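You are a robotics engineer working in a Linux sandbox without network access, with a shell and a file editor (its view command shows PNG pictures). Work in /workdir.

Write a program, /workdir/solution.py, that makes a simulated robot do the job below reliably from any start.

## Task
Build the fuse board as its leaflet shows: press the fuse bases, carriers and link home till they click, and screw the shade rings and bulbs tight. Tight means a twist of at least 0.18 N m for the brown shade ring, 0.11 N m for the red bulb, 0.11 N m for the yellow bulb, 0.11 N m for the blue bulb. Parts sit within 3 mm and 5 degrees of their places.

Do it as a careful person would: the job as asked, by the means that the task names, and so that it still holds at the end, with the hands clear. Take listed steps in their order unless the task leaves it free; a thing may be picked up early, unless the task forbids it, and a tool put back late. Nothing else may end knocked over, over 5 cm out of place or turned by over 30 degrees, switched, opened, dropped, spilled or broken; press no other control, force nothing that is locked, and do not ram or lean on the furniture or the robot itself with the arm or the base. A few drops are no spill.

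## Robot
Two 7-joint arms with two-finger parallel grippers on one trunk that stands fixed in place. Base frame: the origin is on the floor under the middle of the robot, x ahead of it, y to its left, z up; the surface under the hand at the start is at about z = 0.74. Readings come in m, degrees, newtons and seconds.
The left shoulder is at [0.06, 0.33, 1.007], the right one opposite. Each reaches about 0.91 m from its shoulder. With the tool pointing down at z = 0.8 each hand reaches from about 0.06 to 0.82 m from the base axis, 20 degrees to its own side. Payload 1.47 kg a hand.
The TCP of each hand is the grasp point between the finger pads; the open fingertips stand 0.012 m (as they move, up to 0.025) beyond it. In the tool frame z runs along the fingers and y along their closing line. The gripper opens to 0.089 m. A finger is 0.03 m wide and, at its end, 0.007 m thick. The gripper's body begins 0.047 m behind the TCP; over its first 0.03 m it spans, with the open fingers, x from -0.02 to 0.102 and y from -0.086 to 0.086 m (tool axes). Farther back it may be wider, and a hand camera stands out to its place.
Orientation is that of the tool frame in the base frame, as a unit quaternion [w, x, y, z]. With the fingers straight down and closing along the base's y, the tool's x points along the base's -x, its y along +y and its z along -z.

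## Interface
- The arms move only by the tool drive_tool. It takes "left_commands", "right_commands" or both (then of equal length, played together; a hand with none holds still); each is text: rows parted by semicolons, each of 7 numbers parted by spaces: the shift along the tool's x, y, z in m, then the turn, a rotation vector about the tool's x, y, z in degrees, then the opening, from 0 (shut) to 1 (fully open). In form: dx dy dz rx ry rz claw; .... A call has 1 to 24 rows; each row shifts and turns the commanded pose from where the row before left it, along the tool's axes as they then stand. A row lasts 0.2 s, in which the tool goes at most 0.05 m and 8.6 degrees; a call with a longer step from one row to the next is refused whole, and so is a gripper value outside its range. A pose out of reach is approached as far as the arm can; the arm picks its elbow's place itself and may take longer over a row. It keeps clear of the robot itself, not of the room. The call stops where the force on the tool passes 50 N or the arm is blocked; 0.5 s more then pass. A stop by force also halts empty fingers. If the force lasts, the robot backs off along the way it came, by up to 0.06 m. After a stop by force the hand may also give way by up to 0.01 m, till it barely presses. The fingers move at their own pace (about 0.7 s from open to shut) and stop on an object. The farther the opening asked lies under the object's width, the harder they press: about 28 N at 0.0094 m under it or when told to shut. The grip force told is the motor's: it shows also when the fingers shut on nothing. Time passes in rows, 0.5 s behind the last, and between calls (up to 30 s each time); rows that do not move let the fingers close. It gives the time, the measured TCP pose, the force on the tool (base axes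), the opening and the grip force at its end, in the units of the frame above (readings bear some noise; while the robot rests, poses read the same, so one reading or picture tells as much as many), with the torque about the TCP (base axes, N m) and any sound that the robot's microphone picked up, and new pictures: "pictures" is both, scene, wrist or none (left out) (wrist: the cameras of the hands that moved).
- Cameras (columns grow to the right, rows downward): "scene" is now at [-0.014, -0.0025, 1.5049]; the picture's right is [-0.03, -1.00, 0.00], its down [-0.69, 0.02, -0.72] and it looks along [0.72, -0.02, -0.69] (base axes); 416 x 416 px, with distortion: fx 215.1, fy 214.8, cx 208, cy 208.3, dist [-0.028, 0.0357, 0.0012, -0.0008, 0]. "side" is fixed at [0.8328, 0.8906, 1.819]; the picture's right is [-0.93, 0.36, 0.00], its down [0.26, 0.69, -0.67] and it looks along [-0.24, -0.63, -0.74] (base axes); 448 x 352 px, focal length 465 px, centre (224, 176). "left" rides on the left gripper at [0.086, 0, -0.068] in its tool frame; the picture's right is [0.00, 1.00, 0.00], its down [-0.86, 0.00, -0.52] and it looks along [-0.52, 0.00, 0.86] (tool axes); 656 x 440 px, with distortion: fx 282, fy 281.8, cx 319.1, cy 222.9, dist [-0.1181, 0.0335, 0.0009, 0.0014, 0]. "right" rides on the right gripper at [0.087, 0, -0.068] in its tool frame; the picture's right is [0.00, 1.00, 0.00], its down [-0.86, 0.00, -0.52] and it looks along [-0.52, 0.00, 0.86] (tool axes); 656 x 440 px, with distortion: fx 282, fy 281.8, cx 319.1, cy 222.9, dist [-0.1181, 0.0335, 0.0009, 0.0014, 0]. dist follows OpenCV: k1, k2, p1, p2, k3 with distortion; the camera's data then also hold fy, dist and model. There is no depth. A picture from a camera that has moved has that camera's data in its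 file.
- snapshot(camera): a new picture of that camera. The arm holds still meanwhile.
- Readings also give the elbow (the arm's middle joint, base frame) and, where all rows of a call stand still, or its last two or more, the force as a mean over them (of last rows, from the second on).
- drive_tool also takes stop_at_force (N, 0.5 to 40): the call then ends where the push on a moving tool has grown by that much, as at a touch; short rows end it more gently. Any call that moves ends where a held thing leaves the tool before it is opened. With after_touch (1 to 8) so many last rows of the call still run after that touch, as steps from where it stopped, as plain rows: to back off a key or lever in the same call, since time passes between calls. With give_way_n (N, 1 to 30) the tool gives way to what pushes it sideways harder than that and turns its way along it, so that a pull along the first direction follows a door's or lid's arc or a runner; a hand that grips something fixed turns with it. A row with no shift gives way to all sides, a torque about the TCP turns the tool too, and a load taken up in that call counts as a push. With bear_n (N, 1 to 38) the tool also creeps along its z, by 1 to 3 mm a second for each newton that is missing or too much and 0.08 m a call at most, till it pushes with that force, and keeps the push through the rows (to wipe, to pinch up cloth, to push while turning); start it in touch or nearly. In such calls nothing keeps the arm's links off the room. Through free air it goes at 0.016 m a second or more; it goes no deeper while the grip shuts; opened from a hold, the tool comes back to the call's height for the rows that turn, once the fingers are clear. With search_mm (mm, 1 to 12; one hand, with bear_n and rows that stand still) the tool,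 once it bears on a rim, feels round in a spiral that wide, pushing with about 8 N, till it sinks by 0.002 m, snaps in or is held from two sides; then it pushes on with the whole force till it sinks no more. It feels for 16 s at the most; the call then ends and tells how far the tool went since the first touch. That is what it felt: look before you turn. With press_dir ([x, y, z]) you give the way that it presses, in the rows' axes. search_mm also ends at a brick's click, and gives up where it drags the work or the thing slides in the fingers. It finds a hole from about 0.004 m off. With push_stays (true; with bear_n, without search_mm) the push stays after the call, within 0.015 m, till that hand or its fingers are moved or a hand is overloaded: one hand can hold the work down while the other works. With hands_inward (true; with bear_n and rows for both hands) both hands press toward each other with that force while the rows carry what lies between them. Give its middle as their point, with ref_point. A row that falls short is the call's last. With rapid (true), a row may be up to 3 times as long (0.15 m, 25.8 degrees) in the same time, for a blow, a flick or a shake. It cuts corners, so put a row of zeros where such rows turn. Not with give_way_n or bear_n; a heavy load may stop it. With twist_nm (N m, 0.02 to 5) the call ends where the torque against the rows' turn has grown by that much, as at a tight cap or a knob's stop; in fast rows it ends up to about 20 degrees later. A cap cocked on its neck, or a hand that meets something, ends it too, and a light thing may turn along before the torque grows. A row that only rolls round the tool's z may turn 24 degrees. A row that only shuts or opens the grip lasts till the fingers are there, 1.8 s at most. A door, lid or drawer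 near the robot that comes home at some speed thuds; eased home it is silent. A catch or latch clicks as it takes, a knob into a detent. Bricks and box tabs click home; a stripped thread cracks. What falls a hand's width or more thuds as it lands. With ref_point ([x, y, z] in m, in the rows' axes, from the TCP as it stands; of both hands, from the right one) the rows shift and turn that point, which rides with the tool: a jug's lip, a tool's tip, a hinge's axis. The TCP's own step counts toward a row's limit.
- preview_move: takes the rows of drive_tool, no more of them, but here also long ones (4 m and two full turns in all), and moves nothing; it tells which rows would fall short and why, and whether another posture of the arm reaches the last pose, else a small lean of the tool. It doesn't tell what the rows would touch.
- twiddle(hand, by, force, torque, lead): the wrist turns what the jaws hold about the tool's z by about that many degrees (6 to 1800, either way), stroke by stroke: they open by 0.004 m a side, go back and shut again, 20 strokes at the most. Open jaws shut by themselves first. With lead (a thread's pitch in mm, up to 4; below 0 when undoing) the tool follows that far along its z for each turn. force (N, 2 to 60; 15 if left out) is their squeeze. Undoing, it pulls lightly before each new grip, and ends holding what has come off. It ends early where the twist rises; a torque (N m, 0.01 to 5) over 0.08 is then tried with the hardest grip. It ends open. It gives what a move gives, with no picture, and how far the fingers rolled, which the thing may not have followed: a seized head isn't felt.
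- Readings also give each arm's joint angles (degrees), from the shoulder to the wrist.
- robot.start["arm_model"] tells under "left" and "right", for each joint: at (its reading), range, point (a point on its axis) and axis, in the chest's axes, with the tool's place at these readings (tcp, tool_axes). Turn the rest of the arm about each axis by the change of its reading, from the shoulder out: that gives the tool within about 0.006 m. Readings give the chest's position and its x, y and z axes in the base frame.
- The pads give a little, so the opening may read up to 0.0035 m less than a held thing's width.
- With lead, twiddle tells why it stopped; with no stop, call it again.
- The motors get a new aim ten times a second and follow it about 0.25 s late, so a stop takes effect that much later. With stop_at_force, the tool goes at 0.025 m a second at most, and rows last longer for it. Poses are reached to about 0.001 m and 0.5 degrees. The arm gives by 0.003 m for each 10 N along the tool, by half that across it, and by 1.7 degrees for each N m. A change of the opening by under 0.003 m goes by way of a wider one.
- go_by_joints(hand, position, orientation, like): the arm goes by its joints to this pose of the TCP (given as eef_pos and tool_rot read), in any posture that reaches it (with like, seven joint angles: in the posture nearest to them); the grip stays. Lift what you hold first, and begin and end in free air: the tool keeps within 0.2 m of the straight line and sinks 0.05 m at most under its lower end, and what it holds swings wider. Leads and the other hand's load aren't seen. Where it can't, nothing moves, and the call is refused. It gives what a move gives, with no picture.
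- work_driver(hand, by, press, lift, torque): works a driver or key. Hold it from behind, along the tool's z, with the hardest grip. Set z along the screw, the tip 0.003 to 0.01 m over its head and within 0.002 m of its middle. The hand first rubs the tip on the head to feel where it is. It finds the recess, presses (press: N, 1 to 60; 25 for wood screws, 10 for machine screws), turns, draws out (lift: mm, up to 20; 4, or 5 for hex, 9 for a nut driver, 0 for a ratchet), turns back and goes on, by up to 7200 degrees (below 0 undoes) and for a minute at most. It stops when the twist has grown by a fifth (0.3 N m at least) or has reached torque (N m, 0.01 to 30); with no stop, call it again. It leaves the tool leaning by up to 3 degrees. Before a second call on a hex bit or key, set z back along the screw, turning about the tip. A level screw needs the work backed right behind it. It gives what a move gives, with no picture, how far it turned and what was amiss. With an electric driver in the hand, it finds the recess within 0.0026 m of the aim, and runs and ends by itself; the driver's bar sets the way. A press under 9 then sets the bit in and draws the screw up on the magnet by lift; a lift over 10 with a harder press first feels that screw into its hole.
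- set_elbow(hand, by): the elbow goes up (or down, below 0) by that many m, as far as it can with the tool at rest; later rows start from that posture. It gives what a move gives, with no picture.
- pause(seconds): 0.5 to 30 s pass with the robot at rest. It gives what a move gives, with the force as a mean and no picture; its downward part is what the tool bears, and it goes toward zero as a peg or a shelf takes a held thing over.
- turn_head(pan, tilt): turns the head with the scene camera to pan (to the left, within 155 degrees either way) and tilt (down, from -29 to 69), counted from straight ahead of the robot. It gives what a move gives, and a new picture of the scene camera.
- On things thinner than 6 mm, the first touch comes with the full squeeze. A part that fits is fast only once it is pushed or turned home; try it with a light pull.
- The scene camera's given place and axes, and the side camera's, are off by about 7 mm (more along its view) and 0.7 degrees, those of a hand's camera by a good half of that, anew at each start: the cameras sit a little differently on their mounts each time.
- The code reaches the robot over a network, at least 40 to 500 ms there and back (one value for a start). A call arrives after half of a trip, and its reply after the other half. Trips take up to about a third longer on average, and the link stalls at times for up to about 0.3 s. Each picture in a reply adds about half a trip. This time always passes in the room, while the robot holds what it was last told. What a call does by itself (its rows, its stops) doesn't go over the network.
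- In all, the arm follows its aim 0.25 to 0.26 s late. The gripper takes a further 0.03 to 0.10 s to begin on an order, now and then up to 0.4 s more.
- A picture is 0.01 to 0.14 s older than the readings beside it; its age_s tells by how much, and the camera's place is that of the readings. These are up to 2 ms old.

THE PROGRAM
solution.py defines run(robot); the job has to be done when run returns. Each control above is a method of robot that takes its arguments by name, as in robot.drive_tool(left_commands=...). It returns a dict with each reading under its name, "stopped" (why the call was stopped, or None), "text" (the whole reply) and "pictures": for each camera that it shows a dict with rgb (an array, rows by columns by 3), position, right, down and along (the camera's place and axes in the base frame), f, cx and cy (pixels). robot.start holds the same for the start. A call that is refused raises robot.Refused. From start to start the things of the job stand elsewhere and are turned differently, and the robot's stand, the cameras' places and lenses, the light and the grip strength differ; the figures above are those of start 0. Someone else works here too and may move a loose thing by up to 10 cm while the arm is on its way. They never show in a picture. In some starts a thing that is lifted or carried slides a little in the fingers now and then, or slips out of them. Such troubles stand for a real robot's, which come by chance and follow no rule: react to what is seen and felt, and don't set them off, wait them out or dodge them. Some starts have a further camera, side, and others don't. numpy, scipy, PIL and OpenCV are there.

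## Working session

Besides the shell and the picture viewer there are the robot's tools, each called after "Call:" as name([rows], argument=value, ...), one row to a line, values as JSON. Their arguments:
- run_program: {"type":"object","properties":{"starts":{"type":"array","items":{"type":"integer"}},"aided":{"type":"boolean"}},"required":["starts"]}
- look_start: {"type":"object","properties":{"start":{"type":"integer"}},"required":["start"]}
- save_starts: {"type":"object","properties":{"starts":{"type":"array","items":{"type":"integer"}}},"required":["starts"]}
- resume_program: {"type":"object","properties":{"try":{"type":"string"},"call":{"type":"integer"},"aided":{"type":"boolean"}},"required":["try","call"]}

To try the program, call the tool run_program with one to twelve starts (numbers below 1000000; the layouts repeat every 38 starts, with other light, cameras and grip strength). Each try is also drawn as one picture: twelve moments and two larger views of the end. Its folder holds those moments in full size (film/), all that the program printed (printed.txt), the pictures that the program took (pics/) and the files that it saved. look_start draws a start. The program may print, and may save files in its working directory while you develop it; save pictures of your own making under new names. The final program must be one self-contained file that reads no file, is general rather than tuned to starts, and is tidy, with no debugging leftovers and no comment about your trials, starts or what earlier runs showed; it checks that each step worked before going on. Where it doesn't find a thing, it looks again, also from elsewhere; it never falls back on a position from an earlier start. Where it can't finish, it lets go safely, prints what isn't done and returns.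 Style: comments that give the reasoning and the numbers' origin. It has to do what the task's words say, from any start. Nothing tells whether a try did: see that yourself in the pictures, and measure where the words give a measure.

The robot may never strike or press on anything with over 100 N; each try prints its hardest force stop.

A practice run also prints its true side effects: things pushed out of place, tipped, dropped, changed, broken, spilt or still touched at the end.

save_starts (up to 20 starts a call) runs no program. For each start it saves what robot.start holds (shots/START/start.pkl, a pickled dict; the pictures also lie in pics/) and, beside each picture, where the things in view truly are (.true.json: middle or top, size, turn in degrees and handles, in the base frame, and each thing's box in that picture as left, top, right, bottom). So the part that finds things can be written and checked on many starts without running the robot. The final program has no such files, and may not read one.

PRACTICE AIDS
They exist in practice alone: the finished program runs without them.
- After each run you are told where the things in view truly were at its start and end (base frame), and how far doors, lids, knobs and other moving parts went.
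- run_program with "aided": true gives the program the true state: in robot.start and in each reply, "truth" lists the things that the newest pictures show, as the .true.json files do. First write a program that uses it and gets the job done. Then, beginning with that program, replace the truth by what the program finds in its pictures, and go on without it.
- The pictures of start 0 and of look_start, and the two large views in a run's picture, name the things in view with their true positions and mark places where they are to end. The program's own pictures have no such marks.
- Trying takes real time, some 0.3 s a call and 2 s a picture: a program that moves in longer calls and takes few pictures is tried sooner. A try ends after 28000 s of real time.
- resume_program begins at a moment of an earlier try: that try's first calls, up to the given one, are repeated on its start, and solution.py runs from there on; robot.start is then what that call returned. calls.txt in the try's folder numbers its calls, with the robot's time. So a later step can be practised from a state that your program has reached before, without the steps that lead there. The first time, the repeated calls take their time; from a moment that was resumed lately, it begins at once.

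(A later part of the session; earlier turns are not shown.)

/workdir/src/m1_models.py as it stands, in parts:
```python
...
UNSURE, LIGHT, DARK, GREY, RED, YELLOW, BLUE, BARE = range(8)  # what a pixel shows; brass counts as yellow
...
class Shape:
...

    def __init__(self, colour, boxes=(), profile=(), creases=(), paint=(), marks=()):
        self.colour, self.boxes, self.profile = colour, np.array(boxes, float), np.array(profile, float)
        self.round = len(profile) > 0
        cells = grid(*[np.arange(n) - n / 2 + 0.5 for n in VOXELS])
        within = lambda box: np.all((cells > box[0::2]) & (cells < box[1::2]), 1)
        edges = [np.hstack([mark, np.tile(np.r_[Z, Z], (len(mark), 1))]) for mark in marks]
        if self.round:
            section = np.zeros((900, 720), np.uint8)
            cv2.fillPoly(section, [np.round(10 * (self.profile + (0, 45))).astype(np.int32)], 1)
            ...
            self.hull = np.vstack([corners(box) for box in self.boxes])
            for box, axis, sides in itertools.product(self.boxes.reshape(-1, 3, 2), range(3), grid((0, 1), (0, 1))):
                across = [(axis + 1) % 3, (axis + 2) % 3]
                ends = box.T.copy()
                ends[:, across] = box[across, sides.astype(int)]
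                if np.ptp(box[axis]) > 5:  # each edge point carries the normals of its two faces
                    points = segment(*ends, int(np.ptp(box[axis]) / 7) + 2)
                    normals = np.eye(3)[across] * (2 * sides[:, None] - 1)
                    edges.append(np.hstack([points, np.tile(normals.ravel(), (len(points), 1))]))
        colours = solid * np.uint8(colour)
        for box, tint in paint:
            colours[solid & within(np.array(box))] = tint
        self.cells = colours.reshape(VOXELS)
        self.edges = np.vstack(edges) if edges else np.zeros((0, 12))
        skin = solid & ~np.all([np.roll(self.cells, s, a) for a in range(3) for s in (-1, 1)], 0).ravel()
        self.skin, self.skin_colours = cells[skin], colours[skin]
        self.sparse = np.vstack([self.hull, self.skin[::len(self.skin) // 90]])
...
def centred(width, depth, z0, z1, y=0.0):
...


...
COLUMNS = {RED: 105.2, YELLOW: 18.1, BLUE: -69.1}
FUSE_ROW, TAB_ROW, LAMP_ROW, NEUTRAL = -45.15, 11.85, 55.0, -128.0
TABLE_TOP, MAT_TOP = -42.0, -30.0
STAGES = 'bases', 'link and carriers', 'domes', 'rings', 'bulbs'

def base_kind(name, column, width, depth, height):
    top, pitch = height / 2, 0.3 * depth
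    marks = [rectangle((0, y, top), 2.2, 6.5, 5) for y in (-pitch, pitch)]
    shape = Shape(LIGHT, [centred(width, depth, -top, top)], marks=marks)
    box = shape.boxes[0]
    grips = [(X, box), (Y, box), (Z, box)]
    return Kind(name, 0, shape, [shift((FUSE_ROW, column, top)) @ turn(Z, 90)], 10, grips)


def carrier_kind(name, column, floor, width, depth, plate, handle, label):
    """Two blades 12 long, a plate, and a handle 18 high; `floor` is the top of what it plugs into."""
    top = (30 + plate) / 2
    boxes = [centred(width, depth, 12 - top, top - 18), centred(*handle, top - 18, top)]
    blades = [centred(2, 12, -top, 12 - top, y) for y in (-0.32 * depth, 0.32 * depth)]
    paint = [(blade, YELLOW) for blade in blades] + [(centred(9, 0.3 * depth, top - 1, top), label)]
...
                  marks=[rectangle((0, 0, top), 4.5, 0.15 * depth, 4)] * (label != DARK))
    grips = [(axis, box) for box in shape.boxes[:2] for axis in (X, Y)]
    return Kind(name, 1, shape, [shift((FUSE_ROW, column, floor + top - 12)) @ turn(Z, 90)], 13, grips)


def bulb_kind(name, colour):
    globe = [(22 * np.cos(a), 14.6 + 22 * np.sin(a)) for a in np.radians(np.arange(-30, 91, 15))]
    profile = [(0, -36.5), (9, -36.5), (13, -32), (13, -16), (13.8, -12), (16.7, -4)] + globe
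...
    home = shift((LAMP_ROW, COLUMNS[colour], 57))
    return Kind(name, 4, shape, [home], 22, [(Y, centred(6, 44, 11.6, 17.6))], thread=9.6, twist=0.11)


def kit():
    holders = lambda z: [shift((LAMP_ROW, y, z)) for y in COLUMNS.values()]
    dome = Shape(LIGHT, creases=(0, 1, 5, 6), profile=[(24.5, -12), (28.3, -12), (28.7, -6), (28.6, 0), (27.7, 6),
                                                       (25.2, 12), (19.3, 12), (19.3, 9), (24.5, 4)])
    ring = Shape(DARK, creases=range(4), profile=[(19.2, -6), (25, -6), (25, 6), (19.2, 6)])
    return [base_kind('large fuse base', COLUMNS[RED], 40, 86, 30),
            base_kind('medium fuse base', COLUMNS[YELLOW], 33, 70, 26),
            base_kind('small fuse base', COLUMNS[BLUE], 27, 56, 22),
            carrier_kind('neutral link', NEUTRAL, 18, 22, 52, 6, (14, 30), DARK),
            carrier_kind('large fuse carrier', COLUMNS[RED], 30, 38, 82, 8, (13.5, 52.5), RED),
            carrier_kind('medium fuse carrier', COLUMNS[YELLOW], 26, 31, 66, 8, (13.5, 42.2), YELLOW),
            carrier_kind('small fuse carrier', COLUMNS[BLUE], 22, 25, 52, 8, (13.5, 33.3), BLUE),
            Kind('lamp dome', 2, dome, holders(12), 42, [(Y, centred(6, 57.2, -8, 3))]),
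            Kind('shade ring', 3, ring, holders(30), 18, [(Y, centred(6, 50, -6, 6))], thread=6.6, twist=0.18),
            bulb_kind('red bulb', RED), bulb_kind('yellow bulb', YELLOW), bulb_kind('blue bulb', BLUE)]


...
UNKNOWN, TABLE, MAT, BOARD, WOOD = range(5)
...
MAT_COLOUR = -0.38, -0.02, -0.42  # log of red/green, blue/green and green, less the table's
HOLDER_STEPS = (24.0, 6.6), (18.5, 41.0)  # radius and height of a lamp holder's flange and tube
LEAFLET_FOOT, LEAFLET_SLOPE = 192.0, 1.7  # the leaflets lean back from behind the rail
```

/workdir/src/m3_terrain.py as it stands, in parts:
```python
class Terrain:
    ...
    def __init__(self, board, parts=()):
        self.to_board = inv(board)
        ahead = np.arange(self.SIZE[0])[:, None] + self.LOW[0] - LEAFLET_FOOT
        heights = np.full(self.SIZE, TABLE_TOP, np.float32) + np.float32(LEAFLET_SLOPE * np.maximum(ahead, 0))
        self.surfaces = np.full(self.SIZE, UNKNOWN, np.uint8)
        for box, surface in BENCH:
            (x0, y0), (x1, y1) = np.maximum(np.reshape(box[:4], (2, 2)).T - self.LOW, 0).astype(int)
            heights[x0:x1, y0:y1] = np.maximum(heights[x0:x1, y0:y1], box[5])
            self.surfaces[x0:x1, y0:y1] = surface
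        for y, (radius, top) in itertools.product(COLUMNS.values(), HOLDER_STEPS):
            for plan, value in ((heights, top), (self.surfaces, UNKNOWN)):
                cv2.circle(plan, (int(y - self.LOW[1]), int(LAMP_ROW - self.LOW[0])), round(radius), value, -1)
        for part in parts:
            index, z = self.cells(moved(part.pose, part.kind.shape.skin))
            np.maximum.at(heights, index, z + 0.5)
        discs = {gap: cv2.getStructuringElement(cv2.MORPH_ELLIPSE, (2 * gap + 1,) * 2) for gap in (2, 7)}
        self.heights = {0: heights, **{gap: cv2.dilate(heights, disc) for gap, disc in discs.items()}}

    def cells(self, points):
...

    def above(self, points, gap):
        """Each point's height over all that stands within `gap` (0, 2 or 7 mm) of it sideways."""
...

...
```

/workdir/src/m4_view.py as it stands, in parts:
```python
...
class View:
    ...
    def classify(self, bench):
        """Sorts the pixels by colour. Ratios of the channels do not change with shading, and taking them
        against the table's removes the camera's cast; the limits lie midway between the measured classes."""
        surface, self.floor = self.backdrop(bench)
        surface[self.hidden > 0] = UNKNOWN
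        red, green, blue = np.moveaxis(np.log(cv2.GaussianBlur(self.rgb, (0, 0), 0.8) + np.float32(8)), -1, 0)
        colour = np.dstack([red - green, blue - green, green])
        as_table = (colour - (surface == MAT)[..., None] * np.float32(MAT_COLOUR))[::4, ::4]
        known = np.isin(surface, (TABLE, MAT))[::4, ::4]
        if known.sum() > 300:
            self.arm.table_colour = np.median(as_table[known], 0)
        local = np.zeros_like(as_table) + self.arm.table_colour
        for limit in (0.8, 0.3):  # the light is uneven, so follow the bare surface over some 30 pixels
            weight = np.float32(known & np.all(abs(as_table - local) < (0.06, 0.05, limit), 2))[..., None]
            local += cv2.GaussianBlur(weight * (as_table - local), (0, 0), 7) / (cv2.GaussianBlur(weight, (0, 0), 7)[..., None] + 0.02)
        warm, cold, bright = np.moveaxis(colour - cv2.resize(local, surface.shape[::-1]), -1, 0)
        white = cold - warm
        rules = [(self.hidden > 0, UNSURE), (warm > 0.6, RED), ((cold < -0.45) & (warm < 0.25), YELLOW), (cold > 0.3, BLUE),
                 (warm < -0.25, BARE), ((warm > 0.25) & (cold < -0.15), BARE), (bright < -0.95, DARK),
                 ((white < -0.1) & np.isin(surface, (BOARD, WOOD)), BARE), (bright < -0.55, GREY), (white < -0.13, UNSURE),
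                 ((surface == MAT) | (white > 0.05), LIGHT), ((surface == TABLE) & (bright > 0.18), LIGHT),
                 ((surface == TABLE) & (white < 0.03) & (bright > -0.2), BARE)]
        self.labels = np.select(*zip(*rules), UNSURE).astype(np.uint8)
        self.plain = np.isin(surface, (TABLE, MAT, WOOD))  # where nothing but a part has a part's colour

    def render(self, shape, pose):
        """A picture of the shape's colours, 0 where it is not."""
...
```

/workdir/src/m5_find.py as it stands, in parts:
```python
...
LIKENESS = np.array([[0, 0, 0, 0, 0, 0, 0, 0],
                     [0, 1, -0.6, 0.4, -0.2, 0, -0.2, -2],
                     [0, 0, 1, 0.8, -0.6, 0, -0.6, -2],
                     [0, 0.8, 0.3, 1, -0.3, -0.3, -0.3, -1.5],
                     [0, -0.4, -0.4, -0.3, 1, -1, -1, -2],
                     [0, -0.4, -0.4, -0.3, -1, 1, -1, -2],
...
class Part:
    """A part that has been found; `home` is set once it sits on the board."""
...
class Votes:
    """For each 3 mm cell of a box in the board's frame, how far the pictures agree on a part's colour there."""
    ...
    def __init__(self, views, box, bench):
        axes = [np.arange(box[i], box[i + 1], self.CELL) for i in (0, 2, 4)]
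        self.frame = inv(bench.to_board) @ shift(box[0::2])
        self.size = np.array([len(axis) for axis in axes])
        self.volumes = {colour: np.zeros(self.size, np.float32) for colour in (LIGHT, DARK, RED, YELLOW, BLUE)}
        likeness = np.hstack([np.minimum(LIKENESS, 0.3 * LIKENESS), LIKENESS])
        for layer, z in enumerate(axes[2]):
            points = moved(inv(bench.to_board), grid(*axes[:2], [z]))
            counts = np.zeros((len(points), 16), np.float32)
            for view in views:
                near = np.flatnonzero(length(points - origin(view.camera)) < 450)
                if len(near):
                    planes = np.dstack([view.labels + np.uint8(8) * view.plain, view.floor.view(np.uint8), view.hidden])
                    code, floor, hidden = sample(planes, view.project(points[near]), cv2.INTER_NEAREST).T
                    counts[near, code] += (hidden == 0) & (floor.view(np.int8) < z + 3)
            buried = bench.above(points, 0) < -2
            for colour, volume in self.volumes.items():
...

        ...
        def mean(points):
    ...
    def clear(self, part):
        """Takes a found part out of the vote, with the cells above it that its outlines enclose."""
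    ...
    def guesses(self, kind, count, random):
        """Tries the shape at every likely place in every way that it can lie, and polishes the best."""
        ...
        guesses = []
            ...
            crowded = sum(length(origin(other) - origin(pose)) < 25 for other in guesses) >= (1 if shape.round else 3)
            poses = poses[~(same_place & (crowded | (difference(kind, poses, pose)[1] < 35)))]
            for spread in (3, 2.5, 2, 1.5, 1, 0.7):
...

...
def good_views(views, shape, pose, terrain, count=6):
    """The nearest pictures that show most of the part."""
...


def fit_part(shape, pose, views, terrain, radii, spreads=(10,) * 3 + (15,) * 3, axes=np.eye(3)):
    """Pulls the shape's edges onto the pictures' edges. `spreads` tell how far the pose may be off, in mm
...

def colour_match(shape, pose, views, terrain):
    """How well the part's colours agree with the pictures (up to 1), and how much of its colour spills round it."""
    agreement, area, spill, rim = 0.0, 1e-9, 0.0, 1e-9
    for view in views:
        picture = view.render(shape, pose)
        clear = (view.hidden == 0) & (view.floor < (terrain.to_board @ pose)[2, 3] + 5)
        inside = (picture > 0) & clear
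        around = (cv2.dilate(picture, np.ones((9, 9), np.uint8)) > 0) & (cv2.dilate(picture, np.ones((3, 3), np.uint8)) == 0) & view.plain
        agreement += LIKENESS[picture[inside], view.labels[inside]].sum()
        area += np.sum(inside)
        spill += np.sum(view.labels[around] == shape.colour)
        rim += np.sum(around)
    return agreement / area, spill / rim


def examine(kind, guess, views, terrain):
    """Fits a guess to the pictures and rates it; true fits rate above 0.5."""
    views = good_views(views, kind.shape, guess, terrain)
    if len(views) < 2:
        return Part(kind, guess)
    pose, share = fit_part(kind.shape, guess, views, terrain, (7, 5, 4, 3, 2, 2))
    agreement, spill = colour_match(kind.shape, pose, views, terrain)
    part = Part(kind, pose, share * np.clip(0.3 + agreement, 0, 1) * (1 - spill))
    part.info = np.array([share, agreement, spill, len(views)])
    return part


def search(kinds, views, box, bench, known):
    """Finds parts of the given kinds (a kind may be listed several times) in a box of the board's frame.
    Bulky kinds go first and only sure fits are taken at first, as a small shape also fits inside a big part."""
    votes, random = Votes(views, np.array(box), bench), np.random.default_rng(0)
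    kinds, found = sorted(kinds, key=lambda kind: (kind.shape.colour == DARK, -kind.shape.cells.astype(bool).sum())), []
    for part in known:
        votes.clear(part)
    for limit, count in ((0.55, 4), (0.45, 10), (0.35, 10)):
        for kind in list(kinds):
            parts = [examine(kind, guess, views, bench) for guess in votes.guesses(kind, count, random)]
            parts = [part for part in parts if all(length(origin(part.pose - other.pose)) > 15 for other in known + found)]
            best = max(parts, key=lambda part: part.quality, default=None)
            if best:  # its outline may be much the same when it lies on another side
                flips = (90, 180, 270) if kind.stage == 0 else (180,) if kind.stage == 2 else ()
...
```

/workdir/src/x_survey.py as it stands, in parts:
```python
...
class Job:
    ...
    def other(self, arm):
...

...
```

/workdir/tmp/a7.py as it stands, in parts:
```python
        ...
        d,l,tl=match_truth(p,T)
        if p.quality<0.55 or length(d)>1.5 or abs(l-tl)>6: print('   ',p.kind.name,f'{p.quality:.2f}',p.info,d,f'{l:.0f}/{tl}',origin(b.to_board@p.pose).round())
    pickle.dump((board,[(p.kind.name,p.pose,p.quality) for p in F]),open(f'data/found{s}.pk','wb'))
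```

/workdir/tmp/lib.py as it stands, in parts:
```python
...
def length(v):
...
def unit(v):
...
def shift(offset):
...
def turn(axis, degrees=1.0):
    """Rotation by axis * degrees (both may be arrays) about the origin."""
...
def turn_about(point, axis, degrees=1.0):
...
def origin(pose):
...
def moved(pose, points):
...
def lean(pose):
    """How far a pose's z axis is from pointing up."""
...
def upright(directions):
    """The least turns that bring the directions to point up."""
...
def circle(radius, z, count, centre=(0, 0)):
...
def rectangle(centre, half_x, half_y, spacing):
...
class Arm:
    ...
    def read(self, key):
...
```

```bash
cd /workdir; python3 - <<'E'
s=open('src/m1_models.py').read()
s=s.replace("rectangle((0, y, top), 2.2, 6.5, 5)","rectangle((0, y, top), 3, 6.5, 5)")
s=s.replace("marks=[rectangle((0, 0, top), 4.5, 0.15 * depth, 4)] * (label != DARK))","bevel=0.45,\n                  marks=[rectangle((0, 0, top + 0.2), 3.8, 10, 3)] * (label != DARK))")
s=s.replace("centred(9, 0.3 * depth, top - 1, top)","centred(7.6, 20, top - 1, top)")
s=s.replace("for y in (-0.32 * depth, 0.32 * depth)]","for y in np.array([-0.3, 0.3]) * (depth + 4)]")
s=s.replace("paint=(), marks=()):","paint=(), marks=(), bevel=0.0):")
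s=s.replace('''                    edges.append(np.hstack([points,''','''                    points[:, :3] -= bevel * normals.sum(0) * (np.ptp(box, axis=1).min() > 3)
                    edges.append(np.hstack([points,''')
s=s.replace("22, 52, 6, (14, 30), DARK)","22, 52, 6, (12.6, 31.2), DARK)")
s=s.replace("profile=[(24.5, -12), (28.3, -12), (28.7, -6), (28.6, 0), (27.7, 6),","profile=[(25.3, -12), (28.3, -12), (28.5, -6), (28.5, 0), (27.9, 6),").replace("(19.3, 9), (24.5, 4)]","(19.3, 9), (25, 4)]")
s=s.replace("creases=range(4), profile=[(19.2, -6), (25, -6), (25, 6), (19.2, 6)])","creases=(0, 1, 4, 5), profile=[(19.2, -6.2), (24.5, -6), (25, -5), (25, 5), (24.4, 5.7), (19.2, 6.2)])")
s=s.replace("(16.7, -4)] + globe","(16.7, -4), (18.8, 1)] + globe[1:]")
s=s.replace("HOLDER_STEPS =","RACK_HOLES = (130, -209), (130, -285), (130, -361)\nHOLDER_STEPS =")
open('src/m1_models.py','w').write(s)
s=open('src/m3_terrain.py').read()
a=s.index("        for y, (radius, top)"); b=s.index("        for part in parts")
s=s[:a]+'''        discs = [((LAMP_ROW, y), *step) for y in COLUMNS.values() for step in HOLDER_STEPS]
        for centre, radius, top in discs + [(hole, 15, MAT_TOP + 3) for hole in RACK_HOLES]:
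            for plan, value in ((heights, top), (self.surfaces, UNKNOWN)):
                cv2.circle(plan, np.round(centre - self.LOW)[::-1].astype(int), round(radius), value, -1)
'''+s[b:]
open('src/m3_terrain.py','w').write(s)
s=open('src/m4_view.py').read()
s=s.replace("self.plain = np.isin(surface, (TABLE, MAT, WOOD))","self.plain = (surface != UNKNOWN) & ((surface != BOARD) | (self.floor == 0))")
open('src/m4_view.py','w').write(s)
s=open('src/m5_find.py').read()
s=s.replace("np.minimum(LIKENESS, 0.3 * LIKENESS)","np.minimum(LIKENESS, 0)")
s=s.replace("[1] < 35)))]","[1] < 25)))]")
a=s.index("def colour_match"); 
s=s[:a]+'''def colour_match(shape, pose, views, terrain):
    """How well the part's colours agree with the pictures (up to 1), and how much of its colour spills round it."""
    agreement, spill = [[0]], [[0]]
    for view in views:
        picture = view.render(shape, pose)
        core, edge, ring = (cv2.morphologyEx(picture, way, np.ones((size, size), np.uint8)) > 0
                            for way, size in ((cv2.MORPH_ERODE, 3), (cv2.MORPH_DILATE, 3), (cv2.MORPH_DILATE, 9)))
        core &= (view.hidden == 0) & (view.floor < (terrain.to_board @ pose)[2, 3] + 5)
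        likeness = LIKENESS[picture[core], view.labels[core]]
        agreement.append(np.minimum(likeness, np.where(view.plain[core], 1, 0.3)))
        spill.append(view.labels[ring & ~edge & view.plain] == shape.colour)
    return np.concatenate(agreement).mean(), np.concatenate(spill).mean()


def examine(kind, guess, views, bench, tilt=15.0):
    """Fits a guess to the pictures and rates it by its edges and colours and by how it rests on the bench."""
    shape, views = kind.shape, good_views(views, kind.shape, guess, bench)
    if len(views) < 2:
        return Part(kind, guess)
    pose, share = fit_part(shape, guess, views, bench, (7, 5, 4, 3, 2, 2), (10, 10, 10, tilt, tilt, 15))
    agreement, spill = colour_match(shape, pose, views, bench)
    clearance = np.percentile(bench.above(moved(pose, shape.skin[::3]), 0), 0.1)
    resting = np.interp(clearance, (-9, -3, 2.5, 6), (0, 1, 1, 0.75))
    usual = 0.9 if lean(pose) > 45 and kind.stage in (0, 2, 3) else 1.05 if tilt < 1 else 1
    part = Part(kind, pose, share * np.interp(agreement, (-0.3, 0.3, 1), (0, 0.85, 1)) * (1 - spill) * resting * usual)
    part.info = np.array([share, agreement, spill, clearance, len(views)])
    return part


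def best_posture(part, views, bench):
    """A part's outline may be much the same when it lies another way, so try those ways too."""
    kind, pose = part.kind, part.pose
    middle = moved(pose, np.array([GLOBE if kind.stage == 4 else (0, 0, 0)]))[0]
    level = shift(middle) @ upright(pose[:3, 2]) @ shift(-middle) @ pose
    if kind.stage == 4:
        others = turn_about(middle, unit(circle(1, 0, 6)[:, :3]), np.full(6, 77.0)) @ level if lean(pose) > 30 else []
    else:
        others = [pose @ turn(Y, angle) for angle in ((90, 180, 270), (-30, 30), (180,), (180,))[kind.stage]]
    parts = [part, examine(kind, level, views, bench, 0.02)] + [examine(kind, other, views, bench) for other in others]
    return max(parts, key=lambda part: part.quality)


def search(kinds, views, box, bench, known):
    """Finds parts of the given kinds (a kind may be listed several times) in a box of the board's frame.
    Bulky kinds go first and only sure fits are taken at first, as a small shape also fits inside a big part."""
    votes, random = Votes(views, np.array(box), bench), np.random.default_rng(0)
    kinds, found = sorted(kinds, key=lambda kind: (kind.shape.colour == DARK, -kind.shape.cells.astype(bool).sum())), []
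    for part in known:
        votes.clear(part)
    for limit, count in ((0.62, 3), (0.55, 8), (0.45, 12)):
        for kind in list(kinds):
            parts = [examine(kind, guess, views, bench) for guess in votes.guesses(kind, count, random)]
            parts = [part for part in parts if all(length(origin(part.pose - other.pose)) > 15 for other in known + found)]
            best = max(parts, key=lambda part: part.quality, default=None)
            if best and best.quality > 0.25:
                best = best_posture(best, views, bench)
            if best and best.quality > limit:
                kinds.remove(kind)
                found.append(best)
                votes.clear(best)
    return found
'''
open('src/m5_find.py','w').write(s)
s=open('src/m1_models.py').read()
s=s.replace("STAGES =","GLOBE = np.array([0, 0, 14.6])  # the middle of a bulb's glass\nSTAGES =").replace("14.6 + 22 * np.sin(a)","GLOBE[2] + 22 * np.sin(a)")
open('src/m1_models.py','w').write(s)
E
./mk.sh src/x_survey.py
sed -i 's/if p.quality<0.55 or length(d)>1.5 or abs(l-tl)>6/if p.quality<0.6 or length(d)>1.7 or abs(l-tl)>6/' tmp/a7.py
cat > tmp/all7.sh <<'E'
cd /workdir; (python3 tmp/a7.py 0 1 2 3 4 5 6 7 8 > tmp/o1.txt 2>&1 &  python3 tmp/a7.py 9 10 11 12 16 18 27 33 35 > tmp/o2.txt 2>&1; wait); cat tmp/o1.txt tmp/o2.txt | head -70
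E
bash tmp/all7.sh
```

```text
start 0 16 21.4 missing [] maxerr 2.1
    small fuse carrier 0.64 [0.72 0.77 0.06 2.38 6.  ] [-0.82 -0.54  1.88] 106/107 [143. 371. -16.]
start 1 14 22.4 missing ['large fuse base', 'lamp dome'] maxerr 0.7
    red bulb 0.58 [0.64 0.4  0.   0.27 6.  ] [ 0.42  0.41 -0.39] 0/0 [ 130. -285.   10.]
start 2 15 24.1 missing ['lamp dome'] maxerr 1.6
start 3 16 22.8 missing [] maxerr 1.2
start 4 15 20.3 missing ['lamp dome'] maxerr 1.4
start 5 16 20.5 missing [] maxerr 1.1
start 6 16 24.3 missing [] maxerr 1.3
    shade ring 0.59 [0.79 0.21 0.   1.26 6.  ] [0.07 0.35 0.92] 0/0 [  21. -206.  -23.]
    lamp dome 0.54 [0.85 0.12 0.   1.26 6.  ] [0.34 0.06 0.92] 0/0 [-184. -183.  -29.]
start 7 15 23.0 missing ['lamp dome'] maxerr 1.7
    yellow bulb 0.74 [0.81 0.62 0.01 1.   5.  ] [0.41 1.24 1.12] 3/0 [ 130. -360.   11.]
    lamp dome 0.51 [0.88 0.11 0.   1.02 6.  ] [0.04 0.08 0.31] 12/12 [-170.   16.  -24.]
start 8 15 21.2 missing ['lamp dome'] maxerr 3.0
    red bulb 0.93 [ 0.99  0.72  0.   -0.12  4.  ] [ 0.48 -2.95  0.21] 15/0 [ 148. -424.   -5.]
start 9 16 19.2 missing [] maxerr 1.6
    medium fuse base 0.69 [0.83 0.83 0.05 0.44 6.  ] [-0.67  0.18  0.65] 170/11 [-168.   -3.  -22.]
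    lamp dome 0.58 [0.69 0.26 0.   0.34 4.  ] [0.27 0.35 0.51] 0/0 [ 143. -447.  -30.]
start 10 16 22.0 missing [] maxerr 2.9
    red bulb 0.79 [ 0.82  0.83  0.   -0.15  4.  ] [-0.01 -2.82  0.48] 11/0 [  -7. -453.   -5.]
    lamp dome 0.55 [0.8  0.16 0.   0.88 6.  ] [-0.13  0.24  0.74] 0/0 [-174. -182.  -30.]
start 11 16 18.0 missing [] maxerr 1.0
start 12 15 21.8 missing ['lamp dome'] maxerr 2.2
    medium fuse base 0.62 [0.69 0.56 0.01 0.52 6.  ] [-1.1   1.5   1.26] 9/11 [-166.  132.  -21.]
start 16 16 24.3 missing [] maxerr 1.0
    large fuse base 0.73 [0.93 0.39 0.   1.72 6.  ] [-0.24 -0.49 -0.1 ] 172/8 [-181.  163.  -21.]
start 18 16 20.5 missing [] maxerr 1.2
start 27 16 19.1 missing [] maxerr 4.2
    blue bulb 0.74 [0.76 0.83 0.   0.68 5.  ] [ 1.69 -3.74  0.67] 17/0 [  25. -454.   -4.]
start 33 16 19.7 missing [] maxerr 1.3
start 35 16 16.8 missing [] maxerr 0.9
```

```bash
cd /workdir; ls; ls src tmp; wc -l src/*; cat mk.sh; cat src/m0_base.py src/m1_models.py
```

```text
data
dev
mk.sh
pics
runs
shots
solution.py
src
start0
tmp
src:
m0_base.py
m1_models.py
m2_arm.py
m3_terrain.py
m4_view.py
m5_find.py
m6_motion.py
x_survey.py

tmp:
a.png
a1.py
a2.py
a3.py
a4.py
a5.py
a6.py
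a7.py
a8.py
a9.py
all7.sh
b.png
b.py
board_rough.pkl
cal.py
cal2.py
cal3.py
cal4.py
cal5.py
col.pkl
e0.png
e1.png
e10.png
e11.png
e12.png
e13.png
e14.png
e15.png
e2.png
e3.png
e4.png
e5.png
e6.png
e7.png
e8.png
e9.png
f.py
fake.py
g.py
g2.py
g3.py
g4.py
g5.py
k.py
k2.py
k3.py
ld.py
lib.py
m.py
mount0.npy
mount_left.npy
mount_right.npy
mount_right2.npy
o.py
o1.txt
o2.txt
s1.py
s2.py
s3.py
t.py
v.py
  118 src/m0_base.py
  165 src/m1_models.py
  102 src/m2_arm.py
   52 src/m3_terrain.py
  219 src/m4_view.py
  193 src/m5_find.py
  158 src/m6_motion.py
   54 src/x_survey.py
 1061 total
#!/bin/bash
# usage: mk.sh main-part   -> tmp/lib.py (modules) and solution.py (modules + main part)
cd /workdir; cat src/m*.py > tmp/lib.py; cat tmp/lib.py $@ > solution.py
"""Builds the fuse board in the leaflet's order: bases, link and carriers, domes, rings, bulbs.

The hand cameras are calibrated on the board's print, and the parts are found by matching their
shapes to several pictures. Each part is picked with a grip that also suits its place; where there
is none, it is first set down elsewhere, turned or within the other arm's reach.

Lengths are in mm, angles in degrees, poses are 4x4 matrices in the robot's base frame.
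"""
import itertools

import cv2
import numpy as np
from scipy import ndimage
from scipy.spatial.transform import Rotation

cv2.setNumThreads(1)
X, Y, Z = np.eye(3)
inv = np.linalg.inv


class Trouble(Exception):
    """A step did not go as planned; the job looks again and makes a new plan."""


# ---------------------------------------------------------------- geometry

def length(v):
    return np.sqrt(np.sum(np.square(v), axis=-1))


def unit(v):
    return v / np.maximum(length(v), 1e-9)[..., None]


def dot(a, b):
    return np.sum(a * b, axis=-1)


def shift(offset):
    pose = np.broadcast_to(np.eye(4), np.shape(offset)[:-1] + (4, 4)).copy()
    pose[..., :3, 3] = offset
    return pose


def turn(axis, degrees=1.0):
    """Rotation by axis * degrees (both may be arrays) about the origin."""
    vector = np.radians(degrees)[..., None] * np.asarray(axis, float)
    pose = shift(np.zeros(vector.shape))
    pose[..., :3, :3] = Rotation.from_rotvec(vector.reshape(-1, 3)).as_matrix().reshape(vector.shape + (3,))
    return pose


def turn_about(point, axis, degrees=1.0):
    return shift(point) @ turn(axis, degrees) @ shift(-np.asarray(point))


def turn_of(pose):
    """The rotation vector of a pose, in degrees."""
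    return np.degrees(Rotation.from_matrix(pose[..., :3, :3]).as_rotvec())


def quaternion(pose):
    return np.roll(Rotation.from_matrix(pose[:3, :3]).as_quat(), 1).tolist()


def origin(pose):
    return pose[..., :3, 3]


def moved(pose, points):
    return points @ np.swapaxes(pose[..., :3, :3], -1, -2) + pose[..., None, :3, 3]


def lean(pose):
    """How far a pose's z axis is from pointing up."""
    return np.degrees(np.arccos(np.clip(pose[..., 2, 2], -1, 1)))


def grid(*axes):
    return np.stack(np.meshgrid(*axes, indexing='ij'), -1).reshape(-1, len(axes)).astype(float)


def spread_out(points, count):
    """A choice of points, each as far as can be from those before it."""
    chosen, gaps = [], length(points)
    for _ in range(count):
        chosen.append(points[np.argmax(gaps)])
        gaps = np.minimum(gaps if chosen[1:] else np.inf, length(points - chosen[-1]))
    return np.array(chosen)


def upright(directions):
    """The least turns that bring the directions to point up."""
    axes = unit(np.cross(directions + 1e-6 * X, Z))
    return turn(axes, np.degrees(np.arccos(np.clip(unit(directions)[..., 2], -1, 1))))


def corners(box):
    return grid(box[0:2], box[2:4], box[4:6])


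def segment(a, b, count):
    """Points along a straight edge, clear of its ends, each with the edge's direction."""
    a, b = np.asarray(a, float), np.asarray(b, float)
    points = a + np.linspace(0.12, 0.88, count)[:, None] * (b - a)
    return np.hstack([points, np.tile(unit(b - a), (count, 1))])


def circle(radius, z, count, centre=(0, 0)):
    a = np.arange(count) * 2 * np.pi / count
    c, s = np.cos(a), np.sin(a)
    return np.c_[centre[0] + radius * c, centre[1] + radius * s, 0 * a + z, -s, c, 0 * a]


def rectangle(centre, half_x, half_y, spacing):
    ring = np.array(centre) + np.array([(-1, -1, 0), (1, -1, 0), (1, 1, 0), (-1, 1, 0)]) * (half_x, half_y, 0)
    return np.vstack([segment(a, b, int(length(b - a) / spacing) + 2) for a, b in zip(ring, np.roll(ring, -1, 0))])


# ---------------------------------------------------------------- the kit and the bench, as measured

UNSURE, LIGHT, DARK, GREY, RED, YELLOW, BLUE, BARE = range(8)  # what a pixel shows; brass counts as yellow
VOXELS = (100, 100, 90)  # 1 mm cells about a shape's middle


class Shape:
    """A solid made of boxes (x0, x1, y0, y1, z0, z1), or turned from a profile of (radius, z) points.
    Paint is a list of (box, colour); marks are edges that are only printed or sunk into the surface."""

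    def __init__(self, colour, boxes=(), profile=(), creases=(), paint=(), marks=(), bevel=0.0):
        self.colour, self.boxes, self.profile = colour, np.array(boxes, float), np.array(profile, float)
        self.round = len(profile) > 0
        cells = grid(*[np.arange(n) - n / 2 + 0.5 for n in VOXELS])
        within = lambda box: np.all((cells > box[0::2]) & (cells < box[1::2]), 1)
        edges = [np.hstack([mark, np.tile(np.r_[Z, Z], (len(mark), 1))]) for mark in marks]
        if self.round:
            section = np.zeros((900, 720), np.uint8)
            cv2.fillPoly(section, [np.round(10 * (self.profile + (0, 45))).astype(np.int32)], 1)
            solid = section[(10 * (cells[:, 2] + 45)).astype(int), (10 * length(cells[:, :2])).astype(int)] > 0
            self.hull = np.vstack([circle(r, z, 24)[:, :3] for r, z in profile])
            edges += [np.hstack([circle(*profile[i], 28), np.zeros((28, 6))]) for i in creases]
        else:
            solid = np.any([within(box) for box in self.boxes], 0)
            self.hull = np.vstack([corners(box) for box in self.boxes])
            for box, axis, sides in itertools.product(self.boxes.reshape(-1, 3, 2), range(3), grid((0, 1), (0, 1))):
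                across = [(axis + 1) % 3, (axis + 2) % 3]
                ends = box.T.copy()
                ends[:, across] = box[across, sides.astype(int)]
                if np.ptp(box[axis]) > 5:  # each edge point carries the normals of its two faces
                    points = segment(*ends, int(np.ptp(box[axis]) / 7) + 2)
                    normals = np.eye(3)[across] * (2 * sides[:, None] - 1)
                    points[:, :3] -= bevel * normals.sum(0) * (np.ptp(box, axis=1).min() > 3)
                    edges.append(np.hstack([points, np.tile(normals.ravel(), (len(points), 1))]))
        colours = solid * np.uint8(colour)
        for box, tint in paint:
            colours[solid & within(np.array(box))] = tint
        self.cells = colours.reshape(VOXELS)
        self.edges = np.vstack(edges) if edges else np.zeros((0, 12))
        skin = solid & ~np.all([np.roll(self.cells, s, a) for a in range(3) for s in (-1, 1)], 0).ravel()
        self.skin, self.skin_colours = cells[skin], colours[skin]
        self.sparse = np.vstack([self.hull, self.skin[::len(self.skin) // 90]])
        self.radius = length(self.hull).max()
        probes = np.random.default_rng(0).uniform(self.hull.min(0) - 7, self.hull.max(0) + 7, (4000, 3))
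        near = lambda gap: self.contains(probes[:, None] + gap * unit(grid(*[(-1, 0, 1)] * 3)))
        self.core = spread_out(probes[near(0.9).all(1)], 70)  # points inside it, and points 3 to 6 mm outside
        self.shell = spread_out(probes[near(6).any(1) & ~near(3).any(1)], 70)

    def contains(self, points):
        index = np.clip(points + np.array(VOXELS) / 2, 0, np.array(VOXELS) - 1).astype(int)
        return self.cells[index[..., 0], index[..., 1], index[..., 2]] > 0

    def outline(self, eye):
        """The edge points (with directions) that can be seen from a point in the shape's frame."""
        edges, sight = self.edges, unit(eye - self.edges[:, :3])
        if self.round:  # add the points where the line of sight grazes the curved wall
            a, b = self.profile, np.roll(self.profile, -1, 0)
            r, z = np.vstack([0.75 * a + 0.25 * b, 0.25 * a + 0.75 * b]).T
            dr, dz = np.tile(unit(b - a), (2, 1)).T
            cosine = (dz * r - dr * (z - eye[2])) / (dz * length(eye[:2]) + 1e-9)
            edges = edges[:, :6]
            for side in (-1, 1):
                angle = np.arctan2(eye[1], eye[0]) + side * np.arccos(np.clip(cosine, -1, 1))
                c, s = np.cos(angle), np.sin(angle)
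                edges = np.vstack([edges, np.c_[r * c, r * s, z, dr * c, dr * s, dz][(abs(cosine) < 1) & (dz > 0)]])
        else:
            edges = edges[np.maximum(dot(sight, edges[:, 6:9]), dot(sight, edges[:, 9:])) > 0.05, :6]
        rays = edges[:, None, :3] + unit(eye - edges[:, :3])[:, None] * np.arange(1.5, 70, 1.5)[:, None]
        return edges[self.contains(rays).sum(1) < (3 if self.round else 1)]


class Kind:
    """What a part is and how it is fitted. `home` is its place in the board's frame (none for domes and
    rings, which fit any holder); it has to come straight down over the last `entry` mm, and meets
    the thread, if it has one, `thread` mm above home."""

    def __init__(self, name, stage, shape, homes, entry, grips, thread=0.0, twist=0.0):
        self.name, self.stage, self.shape, self.homes = name, stage, shape, homes
        self.entry, self.grips, self.thread, self.twist = entry, grips, thread, twist
        self.symmetry = turn(Z, np.arange(0, 360, 15 if shape.round else 180))
        ups = np.vstack([circle(np.sin(a), np.cos(a), int(24 * np.sin(a)) + 1)[:, :3] for a in np.radians(np.arange(0, 181, 15))])
        if shape.round:  # the ways it may lie, 15 degrees apart; long parts do not stand on end
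            self.rests = inv(upright(ups[ups[:, 2] > -0.3]))
        else:
            ups = ups[(abs(ups[:, 1]) < 0.55) & (ups[:, 0] > -0.01) & (ups[:, 2] > (-0.7 if stage else -0.1))]
            self.rests = (turn(Z, np.arange(0, 360, 15))[:, None] @ upright(ups)).reshape(-1, 4, 4)


def centred(width, depth, z0, z1, y=0.0):
    return -width / 2, width / 2, y - depth / 2, y + depth / 2, z0, z1


# The board's frame has its origin in the middle of the board's top, x away from the robot.
COLUMNS = {RED: 105.2, YELLOW: 18.1, BLUE: -69.1}
FUSE_ROW, TAB_ROW, LAMP_ROW, NEUTRAL = -45.15, 11.85, 55.0, -128.0
TABLE_TOP, MAT_TOP = -42.0, -30.0
GLOBE = np.array([0, 0, 14.6])  # the middle of a bulb's glass
STAGES = 'bases', 'link and carriers', 'domes', 'rings', 'bulbs'


def base_kind(name, column, width, depth, height):
    top, pitch = height / 2, 0.3 * depth
    marks = [rectangle((0, y, top), 3, 6.5, 5) for y in (-pitch, pitch)]
    shape = Shape(LIGHT, [centred(width, depth, -top, top)], marks=marks)
    box = shape.boxes[0]
    grips = [(X, box), (Y, box), (Z, box)]
    return Kind(name, 0, shape, [shift((FUSE_ROW, column, top)) @ turn(Z, 90)], 10, grips)


def carrier_kind(name, column, floor, width, depth, plate, handle, label):
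    """Two blades 12 long, a plate, and a handle 18 high; `floor` is the top of what it plugs into."""
    top = (30 + plate) / 2
    boxes = [centred(width, depth, 12 - top, top - 18), centred(*handle, top - 18, top)]
    blades = [centred(2, 12, -top, 12 - top, y) for y in np.array([-0.3, 0.3]) * (depth + 4)]
    paint = [(blade, YELLOW) for blade in blades] + [(centred(7.6, 20, top - 1, top), label)]
    shape = Shape(DARK if label == DARK else LIGHT, boxes + blades, paint=paint,
                  bevel=0.45,
                  marks=[rectangle((0, 0, top + 0.2), 3.8, 10, 3)] * (label != DARK))
    grips = [(axis, box) for box in shape.boxes[:2] for axis in (X, Y)]
    return Kind(name, 1, shape, [shift((FUSE_ROW, column, floor + top - 12)) @ turn(Z, 90)], 13, grips)


def bulb_kind(name, colour):
    globe = [(22 * np.cos(a), GLOBE[2] + 22 * np.sin(a)) for a in np.radians(np.arange(-30, 91, 15))]
    profile = [(0, -36.5), (9, -36.5), (13, -32), (13, -16), (13.8, -12), (16.7, -4), (18.8, 1)] + globe[1:]
    shape = Shape(colour, profile=profile, paint=[(centred(40, 40, -40, -16), GREY)])
    home = shift((LAMP_ROW, COLUMNS[colour], 57))
    return Kind(name, 4, shape, [home], 22, [(Y, centred(6, 44, 11.6, 17.6))], thread=9.6, twist=0.11)


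def kit():
    holders = lambda z: [shift((LAMP_ROW, y, z)) for y in COLUMNS.values()]
    dome = Shape(LIGHT, creases=(0, 1, 5, 6), profile=[(25.3, -12), (28.3, -12), (28.5, -6), (28.5, 0), (27.9, 6),
                                                       (25.2, 12), (19.3, 12), (19.3, 9), (25, 4)])
    ring = Shape(DARK, creases=(0, 1, 4, 5), profile=[(19.2, -6.2), (24.5, -6), (25, -5), (25, 5), (24.4, 5.7), (19.2, 6.2)])
    return [base_kind('large fuse base', COLUMNS[RED], 40, 86, 30),
            base_kind('medium fuse base', COLUMNS[YELLOW], 33, 70, 26),
            base_kind('small fuse base', COLUMNS[BLUE], 27, 56, 22),
            carrier_kind('neutral link', NEUTRAL, 18, 22, 52, 6, (12.6, 31.2), DARK),
            carrier_kind('large fuse carrier', COLUMNS[RED], 30, 38, 82, 8, (13.5, 52.5), RED),
            carrier_kind('medium fuse carrier', COLUMNS[YELLOW], 26, 31, 66, 8, (13.5, 42.2), YELLOW),
            carrier_kind('small fuse carrier', COLUMNS[BLUE], 22, 25, 52, 8, (13.5, 33.3), BLUE),
            Kind('lamp dome', 2, dome, holders(12), 42, [(Y, centred(6, 57.2, -8, 3))]),
            Kind('shade ring', 3, ring, holders(30), 18, [(Y, centred(6, 50, -6, 6))], thread=6.6, twist=0.18),
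            bulb_kind('red bulb', RED), bulb_kind('yellow bulb', YELLOW), bulb_kind('blue bulb', BLUE)]


# What stands fixed round the board, in its frame, each box with the surface that a camera sees on it.
UNKNOWN, TABLE, MAT, BOARD, WOOD = range(5)
BENCH = [((-385, 190, -520, 700, -60, TABLE_TOP), TABLE), ((-140, 190, -400, 400, -42, MAT_TOP), MAT),
         ((-100, 100, -155, 155, -30, 0), BOARD),
         ((-113, -101, -62, 62, -30, -20), WOOD), ((101, 113, -62, 62, -30, -20), WOOD),  # the board's stops
         ((-50, 50, 156, 168, -30, -20), WOOD), ((-50, 50, -168, -156, -30, -20), WOOD),
         ((180, 190, -400, 400, -30, -5), WOOD), ((108, 152, -385, -185, -30, -12), WOOD),  # rail, bulb rack
         ((47, 63, 337, 363, -30, -16), WOOD), ((47, 63, 269, 295, -30, -16), WOOD),  # rests for the carriers
         ((47, 63, 202, 228, -30, -16), WOOD), ((135, 151, 269, 295, -30, -16), WOOD),
         ((-73, -17, -140, -116, 0, 18), UNKNOWN),  # the neutral block
         ((-156, 282, 409, 700, -42, 14), UNKNOWN), ((-140, 270, 445, 690, -42, 45), UNKNOWN)]  # bin, cloths in it
SHELF_END, SHELF_FACE = -15.0, -540.0  # a tall shelf fills the corner short of this x and y
MAT_COLOUR = -0.38, -0.02, -0.42  # log of red/green, blue/green and green, less the table's
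RACK_HOLES = (130, -209), (130, -285), (130, -361)
HOLDER_STEPS = (24.0, 6.6), (18.5, 41.0)  # radius and height of a lamp holder's flange and tube
LEAFLET_FOOT, LEAFLET_SLOPE = 192.0, 1.7  # the leaflets lean back from behind the rail
```

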